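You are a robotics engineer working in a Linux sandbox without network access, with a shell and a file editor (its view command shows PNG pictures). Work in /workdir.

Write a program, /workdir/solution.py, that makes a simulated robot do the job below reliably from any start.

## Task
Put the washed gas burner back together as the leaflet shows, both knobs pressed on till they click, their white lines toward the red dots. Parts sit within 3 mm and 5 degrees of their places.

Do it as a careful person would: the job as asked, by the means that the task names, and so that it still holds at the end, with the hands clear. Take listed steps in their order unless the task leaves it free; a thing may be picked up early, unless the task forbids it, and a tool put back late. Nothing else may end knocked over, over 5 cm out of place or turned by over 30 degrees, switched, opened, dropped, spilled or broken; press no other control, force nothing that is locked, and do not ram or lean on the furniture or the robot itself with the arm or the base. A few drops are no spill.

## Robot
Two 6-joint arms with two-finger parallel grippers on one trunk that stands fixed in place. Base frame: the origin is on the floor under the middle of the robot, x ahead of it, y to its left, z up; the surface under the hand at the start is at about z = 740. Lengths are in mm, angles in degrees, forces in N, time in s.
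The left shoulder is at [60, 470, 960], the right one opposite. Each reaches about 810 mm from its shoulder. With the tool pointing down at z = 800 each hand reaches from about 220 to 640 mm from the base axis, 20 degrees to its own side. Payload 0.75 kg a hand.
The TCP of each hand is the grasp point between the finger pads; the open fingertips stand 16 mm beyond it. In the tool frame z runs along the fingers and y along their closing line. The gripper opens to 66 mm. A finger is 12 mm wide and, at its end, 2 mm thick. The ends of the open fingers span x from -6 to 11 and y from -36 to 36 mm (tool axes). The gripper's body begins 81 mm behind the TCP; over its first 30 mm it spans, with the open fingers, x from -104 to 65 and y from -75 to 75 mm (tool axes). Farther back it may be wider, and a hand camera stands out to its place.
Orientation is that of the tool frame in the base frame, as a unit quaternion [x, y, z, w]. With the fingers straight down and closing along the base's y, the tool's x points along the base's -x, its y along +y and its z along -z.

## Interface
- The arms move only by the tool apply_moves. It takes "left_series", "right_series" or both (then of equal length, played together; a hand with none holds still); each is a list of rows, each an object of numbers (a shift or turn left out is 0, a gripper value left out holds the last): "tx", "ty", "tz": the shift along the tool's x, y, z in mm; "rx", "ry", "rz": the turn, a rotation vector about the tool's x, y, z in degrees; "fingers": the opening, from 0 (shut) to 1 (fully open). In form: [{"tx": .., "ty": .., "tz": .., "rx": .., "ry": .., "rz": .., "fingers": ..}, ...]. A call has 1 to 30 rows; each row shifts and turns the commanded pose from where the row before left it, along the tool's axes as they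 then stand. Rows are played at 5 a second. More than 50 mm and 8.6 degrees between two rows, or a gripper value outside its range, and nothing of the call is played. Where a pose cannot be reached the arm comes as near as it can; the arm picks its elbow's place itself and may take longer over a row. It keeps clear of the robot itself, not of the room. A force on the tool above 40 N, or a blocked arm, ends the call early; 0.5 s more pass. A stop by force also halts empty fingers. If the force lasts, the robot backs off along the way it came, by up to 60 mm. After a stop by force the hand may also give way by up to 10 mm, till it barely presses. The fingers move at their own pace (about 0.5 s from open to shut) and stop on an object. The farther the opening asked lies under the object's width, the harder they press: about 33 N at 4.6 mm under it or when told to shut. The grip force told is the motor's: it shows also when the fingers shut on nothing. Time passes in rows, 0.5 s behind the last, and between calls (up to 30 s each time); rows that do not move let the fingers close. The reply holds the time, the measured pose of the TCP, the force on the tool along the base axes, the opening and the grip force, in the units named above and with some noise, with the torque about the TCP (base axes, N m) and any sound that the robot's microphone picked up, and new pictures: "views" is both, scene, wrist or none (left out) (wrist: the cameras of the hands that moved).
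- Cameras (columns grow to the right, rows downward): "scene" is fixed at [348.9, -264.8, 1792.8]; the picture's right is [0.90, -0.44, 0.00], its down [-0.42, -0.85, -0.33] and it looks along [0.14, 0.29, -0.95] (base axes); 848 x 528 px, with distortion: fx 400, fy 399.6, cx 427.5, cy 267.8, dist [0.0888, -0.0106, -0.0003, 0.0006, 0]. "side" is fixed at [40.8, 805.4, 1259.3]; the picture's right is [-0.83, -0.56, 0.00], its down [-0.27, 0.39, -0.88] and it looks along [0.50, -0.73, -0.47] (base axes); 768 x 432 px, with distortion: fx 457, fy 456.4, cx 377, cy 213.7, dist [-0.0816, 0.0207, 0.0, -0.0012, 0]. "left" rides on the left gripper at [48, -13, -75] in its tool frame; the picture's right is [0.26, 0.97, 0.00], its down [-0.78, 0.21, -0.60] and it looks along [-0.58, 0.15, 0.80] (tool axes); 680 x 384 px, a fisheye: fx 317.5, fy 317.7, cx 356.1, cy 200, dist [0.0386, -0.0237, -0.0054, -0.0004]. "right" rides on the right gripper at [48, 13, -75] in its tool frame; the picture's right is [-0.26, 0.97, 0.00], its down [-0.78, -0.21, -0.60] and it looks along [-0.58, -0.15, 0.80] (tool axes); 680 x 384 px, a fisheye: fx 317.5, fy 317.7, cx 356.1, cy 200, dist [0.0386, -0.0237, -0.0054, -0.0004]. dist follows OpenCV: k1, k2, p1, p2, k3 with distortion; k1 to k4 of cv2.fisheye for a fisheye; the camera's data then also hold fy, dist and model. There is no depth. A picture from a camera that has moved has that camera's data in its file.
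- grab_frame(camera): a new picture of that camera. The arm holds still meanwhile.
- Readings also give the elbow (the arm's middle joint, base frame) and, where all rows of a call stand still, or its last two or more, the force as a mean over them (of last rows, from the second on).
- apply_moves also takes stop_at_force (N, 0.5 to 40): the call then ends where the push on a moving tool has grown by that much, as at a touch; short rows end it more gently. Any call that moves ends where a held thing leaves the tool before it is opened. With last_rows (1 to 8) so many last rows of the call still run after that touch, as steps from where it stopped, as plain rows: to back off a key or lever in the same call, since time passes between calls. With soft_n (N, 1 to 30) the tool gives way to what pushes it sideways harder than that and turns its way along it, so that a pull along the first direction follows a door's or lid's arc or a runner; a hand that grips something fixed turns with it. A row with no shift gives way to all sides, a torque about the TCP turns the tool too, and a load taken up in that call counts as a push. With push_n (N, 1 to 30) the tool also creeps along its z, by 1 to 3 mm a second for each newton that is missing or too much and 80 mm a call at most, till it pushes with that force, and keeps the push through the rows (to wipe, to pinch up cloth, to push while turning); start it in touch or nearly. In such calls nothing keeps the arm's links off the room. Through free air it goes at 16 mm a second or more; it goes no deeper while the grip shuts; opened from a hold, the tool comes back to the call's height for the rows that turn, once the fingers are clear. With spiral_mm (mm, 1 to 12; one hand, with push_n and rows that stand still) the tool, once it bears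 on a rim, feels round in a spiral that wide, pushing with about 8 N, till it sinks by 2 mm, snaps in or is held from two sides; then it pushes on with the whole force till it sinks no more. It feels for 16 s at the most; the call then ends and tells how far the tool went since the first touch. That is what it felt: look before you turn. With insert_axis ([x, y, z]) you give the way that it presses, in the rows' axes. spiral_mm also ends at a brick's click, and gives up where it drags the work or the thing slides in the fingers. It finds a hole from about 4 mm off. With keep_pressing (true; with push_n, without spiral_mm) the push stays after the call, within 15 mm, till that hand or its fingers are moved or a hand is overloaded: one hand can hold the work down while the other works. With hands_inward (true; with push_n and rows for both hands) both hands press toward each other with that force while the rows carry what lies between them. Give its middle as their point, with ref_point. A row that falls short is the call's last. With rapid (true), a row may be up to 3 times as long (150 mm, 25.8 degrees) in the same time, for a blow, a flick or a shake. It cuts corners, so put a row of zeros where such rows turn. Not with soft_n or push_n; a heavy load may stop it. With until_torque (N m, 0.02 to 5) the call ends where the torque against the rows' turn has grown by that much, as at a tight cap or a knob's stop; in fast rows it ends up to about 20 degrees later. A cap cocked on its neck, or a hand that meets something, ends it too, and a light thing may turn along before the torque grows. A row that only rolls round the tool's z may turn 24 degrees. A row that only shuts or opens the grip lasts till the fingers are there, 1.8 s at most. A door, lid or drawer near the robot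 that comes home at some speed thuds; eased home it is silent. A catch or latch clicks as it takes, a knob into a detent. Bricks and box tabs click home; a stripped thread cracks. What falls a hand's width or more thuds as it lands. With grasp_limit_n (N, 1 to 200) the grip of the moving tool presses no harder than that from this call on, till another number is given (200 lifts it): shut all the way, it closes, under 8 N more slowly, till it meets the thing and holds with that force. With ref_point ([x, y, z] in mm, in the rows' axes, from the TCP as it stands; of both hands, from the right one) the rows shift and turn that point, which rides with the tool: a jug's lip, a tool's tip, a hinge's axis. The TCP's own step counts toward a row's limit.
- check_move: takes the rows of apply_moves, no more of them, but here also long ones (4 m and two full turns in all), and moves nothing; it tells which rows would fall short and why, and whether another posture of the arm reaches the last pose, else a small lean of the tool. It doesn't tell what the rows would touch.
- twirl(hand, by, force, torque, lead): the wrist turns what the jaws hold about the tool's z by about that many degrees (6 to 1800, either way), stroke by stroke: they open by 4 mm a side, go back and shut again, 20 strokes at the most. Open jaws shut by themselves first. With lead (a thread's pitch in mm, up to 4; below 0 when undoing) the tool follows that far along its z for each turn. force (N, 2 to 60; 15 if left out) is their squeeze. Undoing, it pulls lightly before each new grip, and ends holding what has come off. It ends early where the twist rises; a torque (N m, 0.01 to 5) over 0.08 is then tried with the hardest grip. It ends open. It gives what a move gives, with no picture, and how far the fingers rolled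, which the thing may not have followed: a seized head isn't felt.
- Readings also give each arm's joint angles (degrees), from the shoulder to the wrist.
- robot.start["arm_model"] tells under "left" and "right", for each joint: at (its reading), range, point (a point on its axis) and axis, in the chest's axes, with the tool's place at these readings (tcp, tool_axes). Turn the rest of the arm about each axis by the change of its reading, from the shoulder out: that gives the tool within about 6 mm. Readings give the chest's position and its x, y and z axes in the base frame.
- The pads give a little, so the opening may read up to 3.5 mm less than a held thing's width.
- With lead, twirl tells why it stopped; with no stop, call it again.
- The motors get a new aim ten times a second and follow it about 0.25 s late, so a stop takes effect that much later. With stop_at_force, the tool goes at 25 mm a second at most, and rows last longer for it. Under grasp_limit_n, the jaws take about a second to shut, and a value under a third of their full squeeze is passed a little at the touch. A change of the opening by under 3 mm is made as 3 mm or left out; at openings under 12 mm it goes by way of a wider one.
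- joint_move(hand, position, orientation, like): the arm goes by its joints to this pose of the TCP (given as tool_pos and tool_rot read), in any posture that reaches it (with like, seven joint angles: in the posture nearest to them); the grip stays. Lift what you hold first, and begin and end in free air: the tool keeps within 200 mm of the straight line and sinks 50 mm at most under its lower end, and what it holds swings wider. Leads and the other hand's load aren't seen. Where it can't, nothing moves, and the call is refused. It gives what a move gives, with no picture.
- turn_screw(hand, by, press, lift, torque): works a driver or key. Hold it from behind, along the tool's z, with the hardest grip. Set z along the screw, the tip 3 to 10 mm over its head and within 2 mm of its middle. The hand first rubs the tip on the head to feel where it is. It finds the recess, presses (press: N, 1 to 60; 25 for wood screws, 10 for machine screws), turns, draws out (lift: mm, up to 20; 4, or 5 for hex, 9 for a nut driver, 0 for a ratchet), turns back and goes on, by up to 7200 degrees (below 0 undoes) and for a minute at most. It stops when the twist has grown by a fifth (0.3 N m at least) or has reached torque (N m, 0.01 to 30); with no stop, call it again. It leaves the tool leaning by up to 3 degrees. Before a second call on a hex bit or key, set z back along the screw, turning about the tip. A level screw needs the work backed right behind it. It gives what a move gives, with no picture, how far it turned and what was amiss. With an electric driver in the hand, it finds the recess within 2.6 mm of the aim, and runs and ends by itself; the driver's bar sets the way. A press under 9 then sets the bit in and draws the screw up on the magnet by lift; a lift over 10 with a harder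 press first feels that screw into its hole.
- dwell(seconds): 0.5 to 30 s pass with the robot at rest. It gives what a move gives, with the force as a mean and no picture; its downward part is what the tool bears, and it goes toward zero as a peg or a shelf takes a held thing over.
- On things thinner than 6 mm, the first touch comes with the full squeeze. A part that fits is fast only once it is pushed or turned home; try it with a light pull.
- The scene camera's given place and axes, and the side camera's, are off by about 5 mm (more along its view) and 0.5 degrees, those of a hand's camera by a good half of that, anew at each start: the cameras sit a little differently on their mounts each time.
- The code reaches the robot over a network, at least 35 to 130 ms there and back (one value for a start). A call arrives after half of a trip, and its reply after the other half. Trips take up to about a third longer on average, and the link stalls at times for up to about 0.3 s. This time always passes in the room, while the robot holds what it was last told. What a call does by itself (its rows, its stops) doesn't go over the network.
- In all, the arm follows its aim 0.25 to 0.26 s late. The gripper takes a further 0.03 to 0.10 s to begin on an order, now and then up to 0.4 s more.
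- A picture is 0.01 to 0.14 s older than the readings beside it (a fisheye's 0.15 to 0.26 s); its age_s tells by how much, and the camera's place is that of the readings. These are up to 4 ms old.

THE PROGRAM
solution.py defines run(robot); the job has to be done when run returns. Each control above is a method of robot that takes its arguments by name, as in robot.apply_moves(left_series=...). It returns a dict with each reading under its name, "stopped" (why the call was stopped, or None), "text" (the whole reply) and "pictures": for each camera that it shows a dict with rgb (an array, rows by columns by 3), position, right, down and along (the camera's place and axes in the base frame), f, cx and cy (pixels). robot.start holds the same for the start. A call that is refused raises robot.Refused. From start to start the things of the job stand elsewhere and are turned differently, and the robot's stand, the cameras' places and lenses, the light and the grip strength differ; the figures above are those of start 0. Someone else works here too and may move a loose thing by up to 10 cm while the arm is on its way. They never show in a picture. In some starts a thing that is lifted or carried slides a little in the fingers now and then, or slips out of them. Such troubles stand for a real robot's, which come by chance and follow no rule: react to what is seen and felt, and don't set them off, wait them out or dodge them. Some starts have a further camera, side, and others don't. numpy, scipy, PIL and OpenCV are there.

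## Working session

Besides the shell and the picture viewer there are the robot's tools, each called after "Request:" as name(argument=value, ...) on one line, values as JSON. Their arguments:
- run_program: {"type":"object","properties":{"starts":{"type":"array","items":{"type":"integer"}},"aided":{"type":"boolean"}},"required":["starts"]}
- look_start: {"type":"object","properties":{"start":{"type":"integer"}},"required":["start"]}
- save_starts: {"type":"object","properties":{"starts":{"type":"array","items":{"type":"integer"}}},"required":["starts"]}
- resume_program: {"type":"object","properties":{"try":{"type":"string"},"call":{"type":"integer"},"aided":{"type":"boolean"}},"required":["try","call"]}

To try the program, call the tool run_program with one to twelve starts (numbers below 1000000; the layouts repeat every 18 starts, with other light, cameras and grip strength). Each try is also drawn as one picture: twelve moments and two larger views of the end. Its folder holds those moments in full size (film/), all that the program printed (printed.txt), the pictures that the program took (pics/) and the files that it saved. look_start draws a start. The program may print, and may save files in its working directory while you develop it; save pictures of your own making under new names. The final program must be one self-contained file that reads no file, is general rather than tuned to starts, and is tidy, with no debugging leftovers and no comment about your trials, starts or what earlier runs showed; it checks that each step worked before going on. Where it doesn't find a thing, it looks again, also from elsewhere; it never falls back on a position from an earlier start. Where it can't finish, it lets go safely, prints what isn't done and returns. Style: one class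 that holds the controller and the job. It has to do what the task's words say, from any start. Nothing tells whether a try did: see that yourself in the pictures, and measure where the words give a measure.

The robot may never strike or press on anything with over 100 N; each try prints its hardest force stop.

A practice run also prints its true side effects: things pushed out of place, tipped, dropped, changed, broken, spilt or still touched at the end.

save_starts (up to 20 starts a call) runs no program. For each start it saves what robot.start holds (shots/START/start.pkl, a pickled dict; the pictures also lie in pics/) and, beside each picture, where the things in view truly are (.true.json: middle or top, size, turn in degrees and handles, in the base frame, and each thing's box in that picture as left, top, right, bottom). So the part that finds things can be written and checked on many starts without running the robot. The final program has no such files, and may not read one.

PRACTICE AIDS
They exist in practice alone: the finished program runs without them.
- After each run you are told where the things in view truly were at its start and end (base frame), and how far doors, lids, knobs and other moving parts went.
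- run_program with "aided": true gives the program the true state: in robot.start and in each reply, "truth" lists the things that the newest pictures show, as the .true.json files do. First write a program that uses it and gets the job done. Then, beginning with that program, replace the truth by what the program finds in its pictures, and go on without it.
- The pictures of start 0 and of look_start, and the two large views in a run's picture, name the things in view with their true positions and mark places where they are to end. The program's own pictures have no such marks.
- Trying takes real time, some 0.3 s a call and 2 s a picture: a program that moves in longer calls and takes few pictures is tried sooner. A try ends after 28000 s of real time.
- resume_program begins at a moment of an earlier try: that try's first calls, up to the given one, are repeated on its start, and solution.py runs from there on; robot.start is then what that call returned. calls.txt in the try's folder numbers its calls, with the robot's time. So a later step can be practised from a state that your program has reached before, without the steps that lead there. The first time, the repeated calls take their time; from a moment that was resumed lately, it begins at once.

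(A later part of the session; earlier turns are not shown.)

```bash
cd /workdir; cat src/b_shapes.py
```

```text
# ----------------------------------------------------------------------------------------- shapes


def solid(rings, look, closed=False):
    """A mesh of quads through a stack of rings of points; look names its colour, if it counts."""
    count, size, _ = rings.shape
    i, j = np.mgrid[:count if closed else count - 1, :size]
    up, on = (i + 1) % count * size, (j + 1) % size
    quads = np.stack([i * size + j, i * size + on, up + on, up + j], -1).reshape(-1, 4)
    points = rings.reshape(-1, 3)
    corners = points[quads]
    normals = unit(np.cross(corners[:, 2] - corners[:, 0], corners[:, 3] - corners[:, 1]))
    faces = {(a, b): face for face, quad in enumerate(quads.tolist())
             for a, b in zip(quad, quad[1:] + quad[:1])}
    edges = [(a, b, face, faces[b, a]) for (a, b), face in faces.items()
             if a < b and (b, a) in faces]
    return Record(points=points, quads=quads, normals=normals, edges=np.array(edges), look=look)


def lathe(profile, look, at=(0, 0, 0), sides=32, hollow=False):
    """A round solid; its profile (radius, height) runs outward, up and inward again."""
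    if not hollow:
        profile = [(1e-3, profile[0][1]), *profile, (1e-3, profile[-1][1])]
    radius, height = np.array(profile, float).T[..., None]
    angle = np.arange(sides) * 2 * np.pi / sides
    radius = radius * (1 + (np.pi / sides) ** 2 / 3)
    rings = np.stack([radius * np.cos(angle), radius * np.sin(angle), height + 0 * angle], -1)
    return solid(rings + at, look, hollow)


def slab(sections, half, look, pose=np.eye(4)):
    """A plate in the x-z plane; each section is a left and a right corner (x, z), bottom first."""
    rings = np.array([[(a, -half, b), (c, -half, d), (c, half, d), (a, half, b)]
                      for a, b, c, d in sections], float)
    ends = [ring.mean(0) + 1e-3 * (ring - ring.mean(0)) for ring in rings[[0, -1]]]
    return solid(apply(pose, np.array([ends[0], *rings, ends[1]])), look)


def box(x0, x1, half, z0, z1, look, pose=np.eye(4)):
    return slab([(x0, z0, x1, z0), (x0, z1, x1, z1)], half, look, pose)


def dot(radius, at, look):
    return lathe([(radius, 0.1), (radius, 0.12)], look, at, 16)


def cloud(shape, spacing=6):
    """Points spread over the faces of a shape."""
    patches = []
    for mesh in shape:
        for a, b, c, d in mesh.points[mesh.quads]:
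            u, v = (np.linspace(0, 1, int(max(map(np.linalg.norm, sides)) / spacing * 1.5) + 2)
                    for sides in ((b - a, c - d), (d - a, c - b)))
            low, high = a + u[:, None] * (b - a), d + u[:, None] * (c - d)
            patches.append((low + v[:, None, None] * (high - low)).reshape(-1, 3))
    points = np.vstack(patches)
    points = points[np.argsort(-points[:, 2] - 0.1 * np.hypot(*points.T[:2]))]
    return points[np.unique(np.round(points / spacing), axis=0, return_index=True)[1]]


def grasps(contact, leans, yaws=(0, 180), about=(0,)):
    """Tool poses in a part's axes: one row for each lean and yaw about the contact frame.

    The columns are those that differ only by a turn of a round part about its own axis.
    """
    return np.array([[turn('z', angle) @ contact @ pointing(yaw, lean) @ np.linalg.inv(PAD)
                      for angle in about] for yaw in yaws for lean in leans])


def kind(name, shape, holds, entry, marks=None, turns=(0,)):
    """A kind of part.

    Each hold is a width, the room left beside it, and grasps. The entry is how far above its seat
    the part can first touch. The marks are what is scanned for, at each of the turns.
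    """
    points = cloud(shape, 4)
    rows = [(width, width + 2 * room, row) for width, room, table in holds for row in table]
    widths, openings, table = map(np.array, zip(*rows))
    return Record(name=name, shape=shape, points=cloud(shape), skin=cKDTree(points),
                  low=points.min(0), high=points.max(0), widths=widths, openings=openings,
                  grasps=table, round=table.shape[1] > 1, entry=entry, marks=marks or shape,
                  turns=turns)


TABLE = 740.0          # heights in the robot's frame
TRAY_FLOOR = 744.0
PLATE = 809.5

# The base's axes start in the middle of the burner, on the plate; x leads away from the knobs.
SOCKETS = [turn('z', angle) @ shift(98, 0, 0) for angle in (45, 135, 315, 225)]
NOZZLES = [shift(0, y, 20.2) for y in (-15, 15)]
SPINDLES = [shift(-138, y, 0) for y in (-55, 55)]
BASE_BODY = [box(-170, 110, 115, -62, 0, None)]
BASE = [lathe([(35, 0), (35, 13.7), (32, 14), (32, 20.2)], None),
        *(box(-13.25, 13.25, 7.8, 0, 17.35, 'dark', at) for at in SOCKETS),
        *(lathe([(3.7, 0), (3.7, 10.7), (3.1, 11.3)], 'brass', at[:3, 3], 16) for at in NOZZLES),
        *(lathe([(2.85, 0), (2.85, 13.1), (2.25, 13.7)], 'brass', at[:3, 3], 16)
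          for at in SPINDLES),
        *(dot(3.7, at[:3, 3] + (28, 0, 0), 'red') for at in SPINDLES),
        *(dot(1.7, (at @ turn('z', angle) @ shift(28.1, 0, 0))[:3, 3], 'dark')
          for at in SPINDLES for angle in (90, 135))]
GAS_INLET = [box(110, 135, 9, -50, -30, None, shift(0, -70, 0))]
HOLDER = [box(-14, 14, 8.5, 0, 18.5, None)]
TRAY = [box(-165, 165, 135, 0, 12, 'cream')]
TRAY_RIM = [*(box(x - 3, x + 3, 135, 11, 13, None) for x in (-162, 162)),
            *(box(-165, 165, 3, 11, 13, None, shift(0, y, 0)) for y in (-132, 132))]
LEAFLET = [box(0, 2, 212, 0, 300, 'white', turn('y', 29.5))]
ROBOT_STAND = [box(175, 190, 590, 780, 848, None)]

ALL_ROUND = range(0, 360, 15)
LEANS = (-50, -35, -20, -10, 0, 10, 20, 28, 35, 42, 48, 54)


def round_hold(width, room, height):
    return width, room, grasps(shift(0, 0, height), LEANS, (0,), ALL_ROUND)


BOWL = kind('drip bowl',
            [lathe([(35.5, 0), (62.7, 0), (75, 15.6), (75, 17), (73, 17), (61.7, 2.4),
                    (35.5, 2.4)], 'dark', sides=48, hollow=True)],
            [(2, 4.5, grasps(shift(0, 70.2, 11.5) @ turn('x', -38), (-15, 0, 15),
                             about=ALL_ROUND))],
            entry=20.2)
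TUBE = kind('mixer tube', [lathe([(7.2, 0), (7.9, 0.7), (7.9, 21.3), (7.2, 22)], 'brass', sides=24)],
            [round_hold(15.8, 6, 15.5)], entry=11.3)
HEAD_DOTS = [dot(3.7, turn('z', angle)[:3, 0] * 41.3 + (0, 0, 35.3), 'dark')
             for angle in range(0, 360, 60)]
HEAD = kind('burner head',
            [lathe([(32.8, 0), (32.8, 34.7), (50, 34.7), (50, 35.3), (33, 35.3), (33, 40), (32, 41),
                    (30, 41), (29, 40), (29, 35.3), (12.1, 35.3), (12.1, 52.1), (11.2, 53)],
                   'steel', sides=40), *HEAD_DOTS],
            [round_hold(24.2, 6, 49)], entry=22, marks=HEAD_DOTS, turns=range(0, 60, 6))
RING = kind('flame ring',
            [lathe([(33.3, 0), (51, 0), (51, 7.7), (46.9, 12.5), (33.3, 12.5)], 'brass', sides=48,
                   hollow=True)],
            [(17.7, 5, grasps(shift(0, 42.15, 11), LEANS, about=ALL_ROUND))], entry=6)
CROWN = kind('burner crown', [lathe([(19, 0), (19, 25.2), (18.2, 26)], 'brass')],
             [round_hold(38, 5, 20)], entry=17.7)
CAP = kind('burner cap',
           [lathe([(11.2, 0), (11.2, 7.9), (20.5, 7.9), (22, 9.4), (22, 14.3), (20.3, 16)],
                  'dark')],
           [round_hold(44, 6, 13)], entry=8)
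PRONG = kind('pan prong',
             [slab([(-10, 0, 10, 0), (-10, 73.4, 10, 73.4), (-10, 73.41, 10, 87.8),
                    (-10, 73.42, 4.6, 93), (-10.01, 73.43, -10, 92.2), (-56, 80.7, -56, 89.6)],
                   4.35, 'dark')],
             [(8.7, 7, grasps(shift(-1, 0, 81), LEANS)),
              (8.7, 7, grasps(shift(-26, 0, 84), LEANS)),
              (20, 6, grasps(shift(0, 0, 46), (44, 50, 56, 62), (90, 270)))],
             entry=17.4, turns=range(-102, -77, 6))
KNOB = kind('knob',
            [lathe([(19, 0), (19, 3.9), (15.5, 4.9), (15, 21.1), (13.6, 24)], 'dark'),
             box(0.7, 13.6, 1.6, 24, 24.15, 'white')],
            [(30.5, 6, grasps(shift(0, 0, 15), LEANS, ALL_ROUND))], entry=13.7,
            turns=range(0, 360, 20))
```

```bash
cd /workdir; cat src/c_vision.py
```

```text
# ----------------------------------------------------------------------------------------- vision


def camera_pose(shot):
    pose = shift(shot['position'])
    left, _, right = np.linalg.svd(np.array([shot['right'], shot['down'], shot['along']]).T)
    pose[:3, :3] = left @ right
    return pose


def develop(shot, pose):
    """A picture ready for measuring, with its colours balanced and the camera's pose."""
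    rgb = shot['rgb'].astype(np.float32)
    plain = rgb[(rgb.min(2) > 25) & (rgb.max(2) < 245)][::7]
    rgb /= np.median(plain / plain.mean(1, keepdims=True), 0)
    rgb = cv2.GaussianBlur(rgb, (0, 0), 0.6)
    free = np.zeros(rgb.shape[:2], np.uint8)
    free[4:-4, 4:-4] = 1
    fisheye = shot.get('model') == 'fisheye'
    if fisheye:
        rows, columns = np.indices(free.shape)
        free[np.hypot(columns - shot['cx'], rows - shot['cy']) > shot['f']] = 0
    return Record(rgb=rgb, tones=tones(rgb), free=free, pose=pose, fisheye=fisheye,
                  focal=np.array([shot['f'], shot.get('fy', shot['f'])]),
                  centre=np.array([shot['cx'], shot['cy']]),
                  bend=[float(k) for k in shot.get('dist', np.zeros(5))])


def tones(rgb):
    """For each look, a measure that is high on things of that look."""
    red, green, blue = np.moveaxis(rgb, -1, 0)
    total = np.maximum(red + green + blue, 0) + 45
    brass = 3 * (0.6 * red + 0.4 * green - blue) / total
    dark = -np.log(total + 30) - np.minimum(brass, 0.35)
    cream = 3 * np.minimum(brass, 0.4)
    return dict(dark=dark, white=-dark, brass=brass, cream=cream, steel=-cream,
                red=4 * (red - green) / total)


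def project(picture, points):
    """The pixels of points that are given in the camera's axes."""
    x, y, z = np.moveaxis(points, -1, 0)
    k = picture.bend
    if picture.fisheye:
        radius = np.sqrt(x * x + y * y) + 1e-9
        angle = np.arctan2(radius, z)
        s = angle * angle
        scale = angle * (1 + s * (k[0] + s * (k[1] + s * (k[2] + s * k[3])))) / radius
        u, v = x * scale, y * scale
    else:
        z = np.maximum(z, 1)
        x, y = x / z, y / z
        s = np.minimum(x * x + y * y, 2.5)
        scale = 1 + s * (k[0] + s * (k[1] + s * k[4]))
        u = x * scale + 2 * k[2] * x * y + k[3] * (s + 2 * x * x)
        v = y * scale + 2 * k[3] * x * y + k[2] * (s + 2 * y * y)
    return np.stack([u, v], -1) * picture.focal + picture.centre


def pixel(image, uv):
    column, row = np.moveaxis((uv + 0.5).astype(np.int32), -1, 0)
    return image[np.clip(row, 0, image.shape[0] - 1), np.clip(column, 0, image.shape[1] - 1)]


def mask_fingers(picture, mount, opening):
    """Takes what the fingers cover out of a hand's picture."""
    covered = np.zeros_like(picture.free)
    levels = np.union1d(FINGER[:, 0], np.arange(-70, 16, 10))
    sections = np.array([np.interp(levels, FINGER[:, 0], column) for column in FINGER.T]).T
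    for side, k, part in product((1, -1), range(len(levels) - 1), range(4)):
        corners = [(x, side * (opening / 2 + y0 + (y1 - y0) * share / 4), z)
                   for z, x0, x1, y0, y1 in sections[k:k + 2]
                   for x, share in product((x0, x1), (part, part + 1))]
        uv = project(picture, apply(np.linalg.inv(mount), np.array(corners)))
        cv2.fillConvexPoly(covered, cv2.convexHull(np.round(uv).astype(np.int32)), 1)
    picture.free[cv2.dilate(covered, np.ones((9, 9), np.uint8)) > 0] = 0


def hides(mesh, eye, points, slack=0.0):
    """Which of the points the mesh hides from the eye."""
    corners, rays = mesh.points - eye, points - eye
    middle = corners.mean(0)
    radius = np.linalg.norm(corners - middle, axis=1).max()
    near = np.linalg.norm(np.cross(unit(rays), middle), axis=1) < radius
    if near.any():
        depth = np.sum(mesh.normals * corners[mesh.quads[:, 0]], 1)
        quads, rays = corners[mesh.quads[depth < 0]], rays[near]
        walls = np.cross(quads, np.roll(quads, -1, 1))
        hit = rays @ mesh.normals[depth < 0].T < depth[depth < 0] - slack
        for k in range(4):
            hit &= rays @ walls[:, k].T <= 0
        near[near] = hit.any(1)
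    return near


def outline(picture, shape, pose, spacing=3.0, others=()):
    """Points on the outline of a shape at a pose, with the way outward at each of them.

    The others are pairs of a shape and its pose that may stand in front of it.
    """
    eye, step = between(pose, picture.pose)[:3, 3], spacing / picture.focal[0]
    found = []
    for index, mesh in enumerate(shape):
        if mesh.look:
            front = np.sum(mesh.normals * (eye - mesh.points[mesh.quads[:, 0]]), 1) > 0
            edges = mesh.edges[front[mesh.edges[:, 2]] != front[mesh.edges[:, 3]]]
            a, b = mesh.points[np.where(front[edges[:, 2:3]], edges[:, :2], edges[:, 1::-1]).T]
            lengths = np.linalg.norm(unit(a - eye) - unit(b - eye), axis=1)
            ends = np.cumsum(lengths)
            along = np.arange(step / 2, lengths.sum(), step)
            k = np.minimum(np.searchsorted(ends, along), len(ends) - 1)
            points = b[k] + (a - b)[k] * ((ends[k] - along) / lengths[k])[:, None]
            found.append((points, unit(np.cross((b - a)[k], eye - points)), np.full(len(k), index)))
    points, outward, meshes = map(np.concatenate, zip(*found))
    looks = np.array([str(mesh.look) for mesh in shape])[meshes]
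    beside = points + outward * np.linalg.norm(points - eye, axis=1)[:, None] * 1.2 / picture.focal[0]
    keep = np.ones(len(points), bool)
    for mesh in shape:
        reach = np.where(looks == mesh.look, 3, 1)[:, None]
        keep &= ~hides(mesh, eye, eye + (beside - eye) * reach, 0.3)
    for other, at in others:
        into = between(at, pose)
        for mesh in other:
            keep &= ~hides(mesh, apply(into, eye[None])[0], apply(into, beside), 0.3)
    return Record(points=points[keep], outward=outward[keep], meshes=meshes[keep],
                  looks=looks[keep])


def subset(samples, keep):
    return Record(**{name: values[keep] for name, values in vars(samples).items()})


def contrast(picture, samples, poses, probe):
    """How each outline point stands out at each of many poses, from -1 to 1; NaN where unseen."""
    views = between(picture.pose, poses)
    inner, outer = (project(picture, apply(views, samples.points + way * samples.outward))
                    for way in (-probe, probe))
    result = np.zeros(inner.shape[:2], np.float32)
    for look in set(samples.looks):
        own, tone = samples.looks == look, picture.tones[look]
        result[:, own] = pixel(tone, inner[:, own]) - pixel(tone, outer[:, own])
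    seen = pixel(picture.free, inner) & pixel(picture.free, outer)
    return np.where(seen, np.clip(result / 0.35, -1, 1), np.nan)


def agreement(contrasts):
    """The mean contrast of an outline, lowered where much of it is unseen."""
    seen = np.isfinite(contrasts).sum(1)
    return np.nansum(contrasts, 1) / (0.7 * seen + 0.3 * contrasts.shape[1] + 1e-9)


def nearest_edges(picture, uv, normals, looks, reach):
    """How far along each normal the fitting edge lies, in pixels, and how strong it is."""
    offsets = np.arange(-reach - 3, reach + 3.01, 0.25)
    lines = (uv[:, None] + normals[:, None] * offsets[:, None]).astype(np.float32)
    across = (normals[:, None, ::-1] * (0.8, -0.8)).astype(np.float32)
    rgb = sum(cv2.remap(picture.rgb, lines + k * across, None, cv2.INTER_CUBIC)
              for k in (-1, 0, 1)) / 3
    tone, offsets = tones(rgb), offsets[10:-10]

    def at(values, k):
        return values[:, 10 + k:values.shape[1] - 10 + k]

    def drop(look):
        return at(tone[look], -5) - at(tone[look], 5)

    slope = np.linalg.norm(at(rgb, -3) - at(rgb, 3), axis=2)
    slope /= 0.577 * rgb.sum(2).mean(1, keepdims=True) + 25
    behind, inside = at(tone['brass'], 7), np.maximum(at(tone['brass'], -5), at(tone['brass'], -10))
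    gates = dict(dark=0.25 + 0.75 * ramp(drop('dark'), -0.03, 0.08),
                 brass=ramp(behind, 0.65, 0.35) * (0.3 + 0.7 * ramp(inside - behind, 0, 0.2)),
                 red=ramp(drop('red'), 0, 0.16), white=ramp(drop('white'), 0, 0.2),
                 cream=0.5 + 0.5 * ramp(drop('cream'), -0.06, 0.18),
                 steel=0.5 + 0.5 * ramp(drop('steel'), -0.06, 0.18))
    gate = sum(values * (looks == look)[:, None] for look, values in gates.items())
    merit = np.sqrt(np.minimum(slope, 0.35)) * gate * np.exp(-0.5 * (offsets / reach) ** 2)
    merit = merit[:, 1:-1] * (slope[:, 1:-1] >= slope[:, :-2]) * (slope[:, 1:-1] > slope[:, 2:])
    i, j = np.arange(len(uv)), merit.argmax(1) + 1
    before, peak, after = slope[i, j - 1], slope[i, j], slope[i, j + 1]
    fine = np.clip(0.5 * (before - after) / (before - 2 * peak + after - 1e-9), -1, 1)
    return offsets[j] + 0.25 * fine, peak * gate[i, j] * (merit.max(1) > 0)


def flow(picture, pose, points):
    """The pixels of a thing's points, and how they move with each component of a twist."""
    poses = between(picture.pose, pose) @ twist(1e-2 * np.vstack([np.zeros(6), np.eye(6)]))
    uv = project(picture, apply(poses, points))
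    return uv[0], np.moveaxis(uv[1:] - uv[0], 0, -1) / 1e-2


def fit(picture, shape, expected, cov, start=None, others=(), reaches=(5, 3, 2, 1.5)):
    """The pose that best agrees both with the picture and with what was expected.

    The quality is the share of the visible outline that lies on an edge.
    """
    pose, prior = expected if start is None else start, np.linalg.inv(cov)
    for reach in reaches:
        samples = outline(picture, shape, pose, others=others)
        uv, motion = flow(picture, pose, samples.points)
        keep = pixel(picture.free, uv) > 0
        if keep.sum() < 8:
            return Record(pose=expected, cov=cov, quality=0.0, count=0)
        samples, uv, motion = subset(samples, keep), uv[keep], motion[keep]
        sight = samples.points - between(pose, picture.pose)[:3, 3]
        tangents = unit((motion[..., :3] @ np.cross(sight, samples.outward)[..., None])[..., 0])
        normals = tangents[:, ::-1] * (1, -1)
        rates = (normals[:, None] @ motion)[:, 0]
        way = np.sign(np.sum(rates[:, :3] * samples.outward, 1))[:, None]
        normals, rates = normals * way, rates * way
        offsets, strength = nearest_edges(picture, uv, normals, samples.looks, reach)
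        step, away = np.zeros(6), untwist(between(expected, pose))
        for _ in range(6):
            misses = offsets - rates @ step
            weights = ramp(strength, 0.03, 0.15) / (1 + (misses / (0.3 * reach)) ** 2) ** 2
            info = rates.T @ (rates * weights[:, None])
            step = np.linalg.solve(info + prior, rates.T @ (weights * offsets) - prior @ away)
        pose = pose @ twist(step)
    misses = offsets - rates @ step
    good = (np.abs(misses) < 1) & (strength > 0.05)
    return Record(pose=pose, cov=np.linalg.inv(info + prior), quality=good.mean(), count=len(good),
                  info=info, pull=rates.T @ (weights * misses), uv=uv + normals * (rates @ step)[:, None], good=good)


def match_marks(picture, shape, expected, cov, start, others=()):
    """Moves a pose so that each separate mark of the shape lands on its match nearby."""
    pose, prior = start, np.linalg.inv(cov)
    for span in (14, 7):
        samples = outline(picture, shape, pose, 2, others)
        uv, motion = flow(picture, pose, samples.points)
        normals = 1.5 * unit((motion[..., :3] @ samples.outward[..., None])[..., 0])
        moves = np.array(list(product(range(-span, span + 1), repeat=2)))
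        marks = []
        for mesh in set(samples.meshes):
            own = (samples.meshes == mesh) & (pixel(picture.free, uv) > 0)
            if own.sum() >= 8 and np.linalg.norm(normals[own].mean(0)) < 0.5:
                tone, moved = picture.tones[shape[mesh].look], uv[own] + moves[:, None]
                steps = pixel(tone, moved - normals[own]) - pixel(tone, moved + normals[own])
                merit = np.clip(steps, -0.3, 0.3).mean(1)
                if merit.max() > 0.08:
                    marks.append(np.r_[samples.points[own].mean(0), moves[merit.argmax()]])
        if len(marks) < 2:
            break
        centres, moves = np.hsplit(np.array(marks), [3])
        seen = flow(picture, pose, centres)[0] + moves
        for scale in (10, 8, 6, 4, 3, 2, 2):
            uv, motion = flow(picture, pose, centres)
            rates = motion.reshape(-1, 6)
            weights = np.repeat(1 / (1 + np.sum((seen - uv) ** 2, 1) / scale ** 2), 2)
            pull = rates.T @ (weights * (seen - uv).ravel()) - prior @ untwist(between(expected, pose))
            pose = pose @ twist(np.linalg.solve(rates.T @ (rates * weights[:, None]) + prior, pull))
    return pose


def scan(picture, shape, stances, centre, extent, step, count=4):
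    """The best places for a shape within a rectangle, as pairs of agreement and pose.

    A stance is the shape's pose at x = y = 0, which gives its height and how it is turned.
    """
    axes = (np.arange(c - e, c + e + 1, step) for c, e in zip(centre, extent))
    spots = np.stack(np.meshgrid(*axes, [stances[0][2, 3]]), -1).reshape(-1, 3)
    uv = project(picture, apply(np.linalg.inv(picture.pose), spots))
    spots = spots[np.all((uv > -30) & (uv < np.array(picture.free.shape[::-1]) + 30), 1)]
    cells = np.round(unit(spots - picture.pose[:3, 3]) / 0.2) @ (1, 100, 0)
    size = np.ptp(np.vstack([mesh.points for mesh in shape]), axis=0).max()
    found = []
    for cell, stance in product(np.unique(cells), stances):
        poses = shift(spots[cells == cell] * (1, 1, 0)) @ stance
        middle = shift(*spots[cells == cell].mean(0)[:2], 0) @ stance
        grain = np.linalg.norm((middle - picture.pose)[:3, 3]) / picture.focal[0]
        samples = outline(picture, shape, middle, max(1.5, size / grain / 80))
        probe = max(0.8 * step, 1.2 * grain)
        for used, kept in ((11, max(40, len(poses) // 12)), (90, 12)):
            some = subset(samples, np.s_[::len(samples.points) // used + 1])
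            merit = agreement(contrast(picture, some, poses, probe))
            best = np.argsort(-merit)[:kept]
            poses = poses[best]
        found += zip(merit[best], poses)
    places = []
    for merit, pose in sorted(found, key=lambda place: -place[0])[:400]:
        if all(np.linalg.norm((pose - other)[:2, 3]) > 0.4 * size for _, other in places):
            places.append((merit, pose))
    return places[:count]
```

```bash
cd /workdir; head -c 29000 src/d_job.py
```

```text
# -------------------------------------------------------------------------------------------- job

ROW = ('tx', 'ty', 'tz', 'rx', 'ry', 'rz')
FULL_OPENING = 66.0
APPROACH = 32          # the way along the fingers to a grasp and back from it
HOVER = 14             # the gap under a part at the last look before it goes in
REGRASP = 3.0          # what one more grasp costs in a plan
PARKED = {'left': shift(290, 620, 1010) @ pointing(30, 0),
          'right': shift(290, -620, 1010) @ pointing(-30, 0)}

# What is calibrated: for each arm six joint offsets and the twist of its camera, then the base.
ARM_SIGMAS = [1, 1, 1, 3, 3, 3, 2.5, 2.5, 4, 0.35, 0.35, 0.35]
BASE_SIGMAS = [25, 25, 0.7, 5]
VIEW_SIGMAS = [0.3, 0.3, 0.3, 0.08, 0.08, 0.08]   # what is left unexplained in each picture

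BODY_POINTS = cloud(BASE_BODY + GAS_INLET, 10)
BASE_POINTS = np.vstack([cloud(BASE, 5), BODY_POINTS[BODY_POINTS[:, 2] > -45]])
RIM_POINTS, HOLDER_POINTS = cloud(TRAY_RIM), cloud(HOLDER)
LEAFLET_POINTS, STAND_POINTS = cloud(LEAFLET, 20), cloud(ROBOT_STAND, 20)


class Setback(Exception):
    """A step did not work out."""


class BurnerJob:
    """Calibrates both arms on the burner's base, then fits the parts one by one."""

    def __init__(self, robot):
        self.robot = robot
        self.arms = [self._new_arm(name, first) for name, first in (('left', 0), ('right', 12))]
        self.state = np.zeros(28)
        self.cov = np.diag(np.array(2 * ARM_SIGMAS + BASE_SIGMAS, float) ** 2)
        self.prior, self.views = None, []
        self.scene_fix = {}
        self.trays, self.holders, self.leaflet = [], [], None
        self.parts = []

    def _new_arm(self, name, first):
        start = self.robot.start
        arm = Record(name=name, joint_slots=np.s_[first:first + 6],
                     camera_slots=np.s_[first + 6:first + 12], middle=np.zeros(6), held=None)
        self._read(arm, start)
        arm.command = arm.joints
        arm.mount = between(forward(name, arm.joints), camera_pose(start['pictures'][name]))
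        return arm

    # ---------------------------------------------------------------------------------- the robot

    @staticmethod
    def _read(arm, reply):
        """Takes over the joint angles, sharpened by the finer reading of the tool's place."""
        joints = np.array(reply[arm.name + '_joint angles'])[[0, 1, 3, 4, 5, 6]]
        joints = joints * JOINT_SIGNS[arm.name]
        rates = jacobian(arm.name, joints)
        miss = reply[arm.name + '_tool_pos'] - forward(arm.name, joints)[:3, 3]
        arm.joints = joints + rates.T @ np.linalg.solve(rates @ rates.T + 6 * np.eye(3), miss)
        arm.opening = reply[arm.name + '_opening']

    def _tool(self, arm, joints=None):
        joints = arm.joints if joints is None else joints
        return forward(arm.name, joints + self.state[arm.joint_slots])

    def _joints(self, arm, tool):
        return backward(arm.name, tool) - self.state[arm.joint_slots]

    def _mount(self, arm):
        return arm.mount @ twist(self.state[arm.camera_slots])

    def _play(self, arm, commands, opening=None, rest=1, **options):
        """Sends the arm through these joint commands. Returns the last reply."""
        chain = [arm.command]
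        for command in commands:
            step = untwist(between(*forward(arm.name, np.array([chain[-1], command]))))
            pieces = int(max(np.linalg.norm(step[:3]) / 46, np.linalg.norm(step[3:]) / 8)) + 1
            chain += list(np.linspace(chain[-1], command, pieces + 1)[1:])
        chain = np.array(chain + [chain[-1]] * rest)
        poses = forward(arm.name, chain)
        rows = [dict(zip(ROW, step)) for step in untwist(between(poses[:-1], poses[1:])).tolist()]
        if opening is not None:
            rows[0]['fingers'] = float(np.clip(opening / FULL_OPENING, 0, 1))
        for first in range(0, len(rows), 30):
            reply = self.robot.apply_moves(**{arm.name + '_series': rows[first:first + 30]}, **options)
            self._read(arm, reply)
            if reply['stopped'] or 'out of reach' in reply['text']:
                arm.command = arm.joints + arm.middle
                raise Setback(f'the {arm.name} arm was stopped ({reply["stopped"] or "out of reach"})')
        arm.command = chain[-1]
        return reply

    def _follow(self, arm, path, opening=None, free=True):
        """Moves along a path of joint angles, with each command led ahead by the joint's friction."""
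        path = np.vstack([arm.joints, path])
        steps = untwist(between(*(forward(arm.name, ends) for ends in (path[:-1], path[1:]))))
        length = np.r_[0, np.cumsum(np.maximum(np.linalg.norm(steps[:, :3], axis=1) / 36,
                                               np.linalg.norm(steps[:, 3:], axis=1) / 7) + 1e-9)]
        eased = 1 - np.cos(np.linspace(0, np.pi, int(1.57 * length[-1] + 0.8) + 2))
        path = np.array([np.interp(eased / 2 * length[-1], length, q) for q in path.T]).T
        lag, way, commands = arm.command - arm.joints, np.zeros(6), []
        last = path[0]
        for k in range(1, len(path)):
            ahead = path[min(k + 2, len(path) - 1)] - path[k - 1]
            turning = (np.abs(ahead) > 0.025) & (np.sign(ahead) != way)
            last = np.where(turning, path[k - 1], last)
            way = np.where(turning, np.sign(ahead), way)
            lag = np.where(turning, arm.middle + way * JOINT_PLAY, lag)
            commands += [path[0] + lag, path[1] + lag] if k == 1 else [path[k] + lag]
        self._play(arm, commands, opening)
        if free:
            lag = arm.command - arm.joints
            stuck = np.clip(arm.middle, lag - JOINT_PLAY, lag + JOINT_PLAY)
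            arm.middle = np.where((arm.joints - last) * way > 0.08, lag - way * JOINT_PLAY, stuck)

    def _straight(self, arm, start, goal):
        """Joint angles along the straight way between two tool poses."""
        step = untwist(between(start, goal))
        return self._joints(arm, start @ twist(np.linspace(0, 1, 9)[1:, None] * step))

    def _move(self, arm, goal, opening=None, free=True):
        self._follow(arm, self._straight(arm, self._tool(arm), goal), opening, free)

    def _settle(self, arm, goal, point, within):
        """Brings a point that rides with the tool to its goal, sideways within so many mm."""
        for _ in range(6):
            miss = (apply(goal, point[None]) - apply(self._tool(arm), point[None]))[0]
            if abs(miss[2]) > 1.2 + within or np.hypot(*miss[:2]) > 3:
                self._move(arm, goal)
            elif np.hypot(*miss[:2]) > within:
                rates = jacobian(arm.name, arm.joints + self.state[arm.joint_slots], point)
                share = np.array([0.4, 0, 0, 0.4, 1, 0])
                step = share * (np.linalg.pinv(rates[:2] * share) @ miss[:2])
                self._follow(arm, arm.joints + np.clip(step, -1, 1))
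            else:
                break
        return (apply(goal, point[None]) - apply(self._tool(arm), point[None]))[0]

    def _raised(self, arm, tool, height):
        """The tool pose lifted to a height, and drawn in as far as its reach then asks."""
        lifted = shift(0, 0, max(height - tool[2, 3], 0)) @ tool
        wrist = lifted[:3, 3] - HAND_LENGTH * lifted[:3, 2] - SHOULDERS[arm.name]
        excess = np.hypot(*wrist[:2]) - np.sqrt(max(597 ** 2 - wrist[2] ** 2, 0))
        return shift(*-unit(wrist[:2]) * max(excess, 0), 0) @ lifted

    def _travel(self, arm, goal, opening=None):
        """Goes up, across and down to a tool pose, high enough to clear everything."""
        start, points = self._tool(arm), self._obstacles(arm.held)
        load = arm.held and (arm.held.grip, arm.held.kind.low, arm.held.kind.high)
        wide = max(arm.opening, opening or 0)
        best = None
        for lift in (0, 25, 50, 80, 120, 170):
            height = max(start[2, 3], goal[2, 3]) + lift
            up, over = self._raised(arm, start, height), self._raised(arm, goal, height)
            across = np.linspace(self._joints(arm, up), self._joints(arm, over), 24)
            tools = self._tool(arm, across)
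            gap = min(clearance(tools, points, 0, wide, load).min(), self._headroom(tools, wide).min())
            if best is None or gap > best[0] + 3:
                best = gap, [self._straight(arm, start, up), across, self._straight(arm, over, goal)]
            if gap > 25:
                break
        path = np.clip(np.vstack(best[1]), LOWEST_JOINTS - 4, HIGHEST_JOINTS + 2)
        self._follow(arm, path, opening)

    def _park(self, arm):
        """Takes the arm out of the way, to where its command is known exactly again."""
        goal = PARKED[arm.name]
        if np.linalg.norm((forward(arm.name, arm.joints) - goal)[:3, 3]) > 40:
            self._travel(arm, self._tool(arm, backward(arm.name, goal)), FULL_OPENING)
            reply = self.robot.joint_move(hand=arm.name, position=goal[:3, 3].tolist(),
                                          orientation=Rotation.from_matrix(goal[:3, :3]).as_quat().tolist())
            self._read(arm, reply)
            arm.command = backward(arm.name, goal)

    def _take_turn(self, arm):
        for other in self.arms:
            if other is not arm:
                self._park(other)

    # ---------------------------------------------------------------------------------- the room

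    @property
    def base(self):
        return shift(self.state[24:27]) @ turn('z', self.state[27])

    def _floor(self, points):
        """The height of what lies under each point: the plate, a tray or the table."""
        heights = np.full(points.shape[:-1], TABLE)
        for pose, mesh, top in [(tray, TRAY[0], TRAY_FLOOR) for tray in self.trays] + [
                (self.base, BASE_BODY[0], PLATE)]:
            own = apply(np.linalg.inv(pose), points)[..., :2]
            inside = (own > mesh.points.min(0)[:2]) & (own < mesh.points.max(0)[:2])
            heights[inside.all(-1)] = top
        return heights + self.state[26] - PLATE

    def _headroom(self, tools, opening):
        """How far the hand stays above the floor; the fingertips may come 8 mm closer."""
        corners = apply(tools, hand_corners(opening))
        heights = corners[..., 2] - self._floor(corners)
        heights[:, -8:] += np.repeat((4, 8), 4) * (heights[:, -8:] > 0.8)
        return heights.min(1)

    def _obstacles(self, leave_out=None):
        clouds = [STAND_POINTS, apply(self.base, BASE_POINTS)]
        clouds += [apply(tray, RIM_POINTS) for tray in self.trays]
        clouds += [apply(holder, HOLDER_POINTS) for holder in self.holders]
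        clouds += [apply(part.pose, part.kind.points) for part in self.parts
                   if part is not leave_out and part.pose is not None]
        if self.leaflet is not None:
            clouds.append(apply(self.leaflet, LEAFLET_POINTS))
        return np.vstack(clouds)

    def _screens(self, picture, leave_out=None):
        """The shapes that may hide something in a picture."""
        return [(part.kind.shape[:1], part.pose) for part in self.parts
                if part is not leave_out and part.pose is not None] + [(BASE_BODY, self.base)] * (
                    leave_out is not None)

    # ----------------------------------------------------------------------------------- looking

    def _look(self, arm):
        shot = self.robot.grab_frame(camera=arm.name)['pictures'][arm.name]
        picture = develop(shot, self._tool(arm) @ self._mount(arm))
        mask_fingers(picture, self._mount(arm), arm.opening)
        picture.arm, picture.joints = arm, arm.joints
        if arm.held:
            arm.held.pose = self._tool(arm) @ arm.held.grip
        return picture

    def _overview(self, camera='scene'):
        shot = self.robot.grab_frame(camera=camera)['pictures'][camera]
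        return develop(shot, self.scene_fix.get(camera, np.eye(4)) @ camera_pose(shot))

    def _viewpoints(self, arm, target, distance, margin=22):
        """Tool poses from which the hand's camera faces a point, and how awkward each is."""
        turns = np.array([pointing(yaw, lean) for yaw in range(0, 360, 20)
                          for lean in (-35, -20, -5, 10, 25, 40)])
        sights = (turns @ self._mount(arm))[:, :3]
        tools = shift(target - distance * sights[..., 2] - sights[..., 3]) @ turns
        costs = strain(self._joints(arm, tools))
        tools, costs = tools[costs < np.inf], costs[costs < np.inf]
        if len(tools):
            gaps = np.minimum(clearance(tools, self._obstacles(), 0, FULL_OPENING),
                              self._headroom(tools, FULL_OPENING))
            tools, costs = tools[gaps > margin], costs[gaps > margin]
        return tools, costs

    def _base_views(self, arm, joints, state):
        """The base's pose in a camera's axes, and how it changes with the calibrated values."""
        states = state + 1e-3 * np.vstack([np.zeros(28), np.eye(28)])
        cameras = (forward(arm.name, joints + states[:, arm.joint_slots]) @ arm.mount
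                   @ twist(states[:, arm.camera_slots]))
        views = between(cameras, shift(states[:, 24:27]) @ turn('z', states[:, 27]))
        return views[0], untwist(between(views[0], views[1:])).T / 1e-3

    def _measure_base(self, picture, search=0):
        """Measures the base in a hand's picture and refines the calibration with it.

        Returns the base's pose as this picture shows it, or None where it does not show it.
        """
        view, rates = self._base_views(picture.arm, picture.joints, self.state)
        noise = spread(VIEW_SIGMAS, np.linalg.inv(view))
        cov, start, screens = rates @ self.cov @ rates.T + noise, None, self._screens(picture)
        if search:
            stances = [shift(0, 0, self.state[26]) @ turn('z', self.state[27] + angle)
                       for angle in range(-9, 10, 3)]
            places = scan(picture, BASE, stances, self.state[24:26], (search, search), 4, 1)
            if not places:
                return None
            start = match_marks(picture, BASE, self.base, cov, places[0][1], screens)
        result = fit(picture, BASE, self.base, cov, start, screens, (3, 2, 1.5))
        if result.quality < 0.5 or result.count < (120 if search else 25):
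            return None
        soften = np.linalg.inv(np.eye(6) + result.info @ noise)
        seen = between(picture.pose, result.pose)
        self.views.append((picture.arm, picture.joints, seen, soften @ result.info, soften @ result.pull))
        self._adjust()
        picture.pose = self._tool(picture.arm, picture.joints) @ self._mount(picture.arm)
        return picture.pose @ seen

    def _adjust(self):
        """Solves for the calibration that best explains all views of the base."""
        first, weight = self.prior
        for _ in range(3):
            info, pull = weight.copy(), weight @ (first - self.state)
            for arm, joints, seen, view_info, view_pull in self.views:
                view, rates = self._base_views(arm, joints, self.state)
                info += rates.T @ view_info @ rates
                pull += rates.T @ (view_info @ untwist(between(view, seen)) + view_pull)
            step = np.linalg.solve(info, pull)
            self.state = self.state + step
            if np.abs(step).max() < 0.3:
                break
        self.cov = np.linalg.inv(info)

    def _calibrate(self, arm):
        """Looks at the base from well-spread orientations of the hand."""
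        self._take_turn(arm)
        used, good = [], 0
        for attempt in range(12):
            target = apply(self.base, np.array([(-55., 0, 0)]))[0]
            distance = (200, 250)[attempt % 2] if good else 270
            tools, costs = self._viewpoints(arm, target, distance, 25 if good > 1 else 45)
            apart = [np.linalg.norm(untwist(between(earlier, tools))[:, 3:], axis=1) for earlier in used]
            if used:
                costs = costs - np.minimum(np.min(apart, 0), 90) / 15
            used.append(tools[costs.argmin()])
            self._travel(arm, used[-1], FULL_OPENING)
            picture = self._look(arm)
            good += self._measure_base(picture, 70 if good < 4 else 0) is not None
            if good == 7:
                return
        raise Setback(f'the {arm.name} camera does not find the base')

    def _measure(self, part, picture, start=None):
        """Refines a resting part's pose with a picture. Returns how well the picture shows it."""
        cov = part.cov + spread(VIEW_SIGMAS, between(part.pose, picture.pose))
        result = fit(picture, part.kind.shape, part.pose, cov, start, self._screens(picture, part))
        if result.quality > 0.45 and result.count > 20:
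            part.pose, part.cov = result.pose, result.cov
            return result.quality
        return 0

    # ----------------------------------------------------------------------------------- finding

    def _find_base(self):
        picture = self._overview()
        stances = [shift(0, 0, PLATE) @ turn('z', angle) for angle in range(-20, 21, 5)]
        merit, pose = scan(picture, BASE, stances, (500, 0), (220, 280), 4, 1)[0]
        pose = fit(picture, BASE, pose, spread([5, 5, 0.01, 0.01, 0.01, 4]), reaches=(3, 2, 1.5)).pose
        self.state[24:] = *pose[:3, 3], heading(pose)
        self.prior = self.state.copy(), np.linalg.inv(self.cov)
        self._find_fixtures(picture)
        return picture

    def _find_fixtures(self, picture):
        x, y = self.state[24:26]
        stances = [shift(0, 0, TABLE) @ turn('z', angle) for angle in range(-15, 16, 3)]
        self.trays = []
        for side in (1, -1):
            merit, pose = scan(picture, TRAY, stances, (x - 20, y + side * 310), (130, 120), 5, 1)[0]
            self.trays.append(fit(picture, TRAY, pose, spread([8, 8, 0.1, 0.1, 0.1, 2])).pose)
        stances = [shift(0, 0, TABLE + 2) @ turn('z', angle) for angle in range(-24, 25, 3)]
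        merit, pose = scan(picture, LEAFLET, stances, (x + 230, y), (80, 200), 8, 1)[0]
        self.leaflet = pose if merit > 0.4 else shift(x + 190, y, TABLE)

    def _sightings(self, kind, picture, centre, extent, count):
        stances = [shift(0, 0, TRAY_FLOOR) @ turn('z', angle) for angle in kind.turns]
        places = scan(picture, kind.marks, stances, centre, extent, 3, count)
        result = []
        for merit, pose in places:
            floor = self._floor(pose[None, :3, 3])[0]
            if floor < PLATE - 10:
                result.append((merit, pose))
        return result

    def _survey(self, picture):
        for kind, count, tray in ((BOWL, 1, 0), (HEAD, 1, 0), (TUBE, 2, 0), (KNOB, 2, 0), (RING, 1, 1),
                                  (PRONG, 4, 1), (CROWN, 1, 1), (CAP, 1, 1)):
            tray = self.trays[tray]
            places = self._sightings(kind, picture, tray[:2, 3] + (50, 0), (230, 200), count + 3)
            inlet = apply(self.base, np.array([(122., -70, -40)]))[0]
            places = [(m, p) for m, p in places if np.linalg.norm((p[:3, 3] - inlet)[:2]) > 45]
            for merit, pose in places[:count]:
                self.parts.append(Record(kind=kind, pose=pose, cov=None, seat=None, merit=merit))
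                if kind is PRONG:
                    self.holders.append(pose)

    def _locate(self, part):
        """Looks at a part from above with the nearer hand and measures where it stands."""
        kind = part.kind
        target = apply(part.pose, (kind.low + kind.high)[None] / 2)[0]
        arm = min(self.arms, key=lambda arm: np.linalg.norm(target - SHOULDERS[arm.name]))
        self._take_turn(arm)
        tools, costs = self._viewpoints(arm, target, 150 + 0.7 * np.ptp([kind.low, kind.high], axis=0).max())
        sights = (between(part.pose, tools) @ self._mount(arm))[:, :3, 2]
        wanted = (0.45, 0.55, 0.7) if kind is PRONG else (0, 0, 1)
        costs = costs + 4 * np.linalg.norm(np.abs(sights) - wanted, axis=1)
        costs += np.abs(self._joints(arm, tools) - arm.joints)[:, 5] / 150
        self._travel(arm, tools[costs.argmin()], FULL_OPENING)
        picture = self._look(arm)
        for merit, pose in self._sightings(kind, picture, part.pose[:2, 3], (20, 20), 1):
            pose = shift(0, 0, self._floor(pose[None, :3, 3])[0] - pose[2, 3]) @ pose
            lean = 2.5 if kind is PRONG else 0.3
            part.pose, part.cov = pose, spread([5, 5, 1.5, lean, lean, 8])
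            if self._measure(part, picture):
                return
        raise Setback(f'the {kind.name} is not where it was seen')

    # ---------------------------------------------------------------------------------- planning

    def _handling(self, arm, part, pose, lift):
        """The cost of each grasp of a part at a pose, from which it is lifted by so much."""
        kind, points = part.kind, self._obstacles(part)
        points = points[np.linalg.norm(points - pose[:3, 3], axis=1) < 260]
        points = points[kind.skin.query(apply(np.linalg.inv(pose), points), distance_upper_bound=6)[0] > 5]
        tools = pose @ kind.grasps
        stages = [tools, tools @ shift(0, 0, -APPROACH), shift(0, 0, lift) @ tools]
        costs = np.max([strain(self._joints(arm, stage)) for stage in stages], 0)
        costs += (tilt(tools @ turn('x', 180)) / 42) ** 2
        for width, opening in set(zip(kind.widths, kind.openings)):
            which = (costs < np.inf) & ((kind.widths == width) & (kind.openings == opening))[:, None]
            if which.any():
                gaps = np.min([clearance(stage[which], points, width, opening) for stage in stages]
                              + [self._headroom(tools[which], opening) + 3], 0)
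                costs[which] += np.where(gaps > 2.5, 4 * ramp(gaps, 16, 2.5) ** 2, np.inf)
        return costs

    def _waystations(self, part):
        """Poses in which a part may be set down on its way, to be gripped anew."""
        if part.kind is PRONG:
            taken = [other.pose[:2, 3] for other in self.parts if other.seat is not None and other is not part]
            free = [self.base @ socket for socket in SOCKETS]
            free = [pose for pose in free if all(np.linalg.norm(pose[:2, 3] - at) > 20 for at in taken)]
            return [(pose @ turn('z', angle), PRONG.entry) for pose in free for angle in (0, 180)]
        if part.kind is KNOB:
            return [(part.pose @ turn('z', angle), 0) for angle in range(45, 360, 45)]
        return []

    def _plan(self, part, seat):
        """The first leg of the cheapest way to the seat: arm, grasp, where to, and its entry."""
        entry = part.kind.entry
        stations = [(part.pose, entry if part.kind is PRONG else 0), (seat, entry)]

        def table(station):
            return np.array([self._handling(arm, part, station[0], station[1] + HOVER) for arm in self.arms])

        tables = [table(station) for station in stations]
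        if (tables[0].min(2) + tables[1].min(2)).min() > 3 + REGRASP:
            stations += self._waystations(part)
            tables += [table(station) for station in stations[2:]]
        least = np.array(tables).min(3)
        legs = (least[:, None] + least[None]).min((2, 3))
        onward = np.where(np.arange(len(stations)) == 1, 0, np.inf)
        for _ in range(2):
            onward = np.minimum(onward, (legs + onward).min(1) + REGRASP)
        totals = legs[0] + onward
        stop = 1 + totals[1:].argmin()
        if totals[stop] == np.inf:
            raise Setback(f'no grasp takes the {part.kind.name} to its place')
        hand, row = np.unravel_index((least[0] + least[stop]).argmin(), least[0].shape)
        return Record(arm=self.arms[hand], row=row, column=tables[0][hand, row].argmin(), final=stop == 1,
                      goal=stations[stop][0], entry=stations[stop][1], cost=totals[stop],
                      goal_column=tables[stop][hand, row].argmin())

    # ---------------------------------------------------------------------------------- handling

    def _pick(self, part, leg):
        arm, kind = leg.arm, part.kind
        grasp, width = kind.grasps[leg.row, leg.column], kind.widths[leg.row]
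        self._take_turn(arm)
        self._travel(arm, part.pose @ grasp @ shift(0, 0, -APPROACH), kind.openings[leg.row])
        before = part.pose
        if not self._measure(part, self._look(arm)):
            raise Setback(f'the {kind.name} is not where it was seen')
        if kind.round:
            grasp = turn('z', heading(before) - heading(part.pose)) @ grasp
        goal = part.pose @ grasp
        self._move(arm, goal @ shift(0, 0, -20))
        self._settle(arm, goal @ shift(0, 0, -20), PAD[:3, 3], 1.0)
        self._move(arm, goal)
        miss = self._settle(arm, goal, PAD[:3, 3], 0.6)
        if np.linalg.norm(miss) > 3:
            raise Setback(f'the fingers do not get round the {kind.name}')
        stance = part.pose
        self._play(arm, [], 0, rest=3)
        if not width - 5 < arm.opening < width + 2.5:
            raise Setback(f'the fingers did not close on the {kind.name}')
        slip = untwist(between(self._tool(arm), stance) @ grasp) * (1, 0, 1, 0, 1, 0)
        part.grip = twist(slip) @ np.linalg.inv(grasp)
        sway = 3 if kind in (BOWL, RING) else 0.7
        part.cov = spread([1, 0.8, 1, sway, sway, sway], grasp @ PAD)
        part.hold = Record(width=width, opening=kind.openings[leg.row], grasp=grasp, row=leg.row)
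        arm.held = part
        self._move(arm, shift(0, 0, 30) @ self._tool(arm))

    def _measure_held(self, arm, picture):
        part = arm.held
        result = fit(picture, part.kind.shape, part.pose, part.cov, reaches=(8, 5, 3, 2, 1.5))
        if result.quality < 0.4:
            raise Setback(f'the {part.kind.name} is not seen in the hand')
        part.pose, part.cov = result.pose, result.cov
        part.grip = between(self._tool(arm), part.pose)

    def _insert(self, arm, leg):
        part = arm.held
        kind = part.kind
        seat = between(self.base, leg.goal)
        if kind.round:
            wanted = leg.goal @ kind.grasps[leg.row, leg.goal_column]
            seat = seat @ turn('z', heading(between(leg.goal, wanted @ part.grip)))

        def tool(base, height):
            return shift(0, 0, height) @ base @ seat @ np.linalg.inv(part.grip)

        self._travel(arm, tool(self.base, leg.entry + HOVER))
        for attempt in range(3):
            picture = self._look(arm)
            self._measure_held(arm, picture)
            base = self._measure_base(picture)
            base = self.base if base is None else base
            tip = part.grip[:3, 3]
            self._move(arm, tool(base, leg.entry + 8))
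            self._move(arm, tool(base, leg.entry + 3))
            self._settle(arm, tool(base, leg.entry + 3), tip, 0.25)
            drop = (self._tool(arm) @ part.grip - base @ seat)[2, 3]
            self._move(arm, shift(0, 0, -drop - 4) @ self._tool(arm), free=False)
            left = (self._tool(arm) @ part.grip - base @ seat)[:3, 3]
            if left[2] < 2:
                return
            self._move(arm, tool(base, leg.entry + HOVER))
        raise Setback(f'the {kind.name} does not go in')

    def _let_go(self, arm):
        part = arm.held
        self._play(arm, [arm.joints + arm.middle])
        part.pose, arm.held = self._tool(arm) @ part.grip, None
        self._play(arm, [], part.hold.opening, rest=2)
        self._move(arm, self._tool(arm) @ shift(0, 0, -APPROACH))
        part.cov = spread([1, 1, 2, 2, 2, 2])
        return self._measure(part, self._look(arm))

    def _fit_part(self, part, seat):
        self._locate(part)
        while True:
            leg = self._plan(part, self.base @ seat)
            self._pick(part, leg)
            self._insert(leg.arm, leg)
            self._let_go(leg.arm)
            if leg.final:
                part.seat = seat
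                return

    def prepare(self):
        self.state[24:] = 500, 0, PLATE, 0
        for arm in self.arms:
            self._park(arm)
        picture = self._find_base()
        self._survey(picture)
        seen = self.base
        for arm in self.arms[::-1]:
            self._calibrate(arm)
        fix = self.scene_fix['scene'] = self.base @ np.linalg.inv(seen)
        self.trays = [fix @ pose for pose in self.trays]
        self.holders = [fix @ pose for pose in self.holders]
        self.leaflet = fix @ self.leaflet
        for part in self.parts:
            part.pose = fix @ part.pose
```

```bash
cd /workdir; tail -c +29001 src/d_job.py
```

```text
(no output)
```

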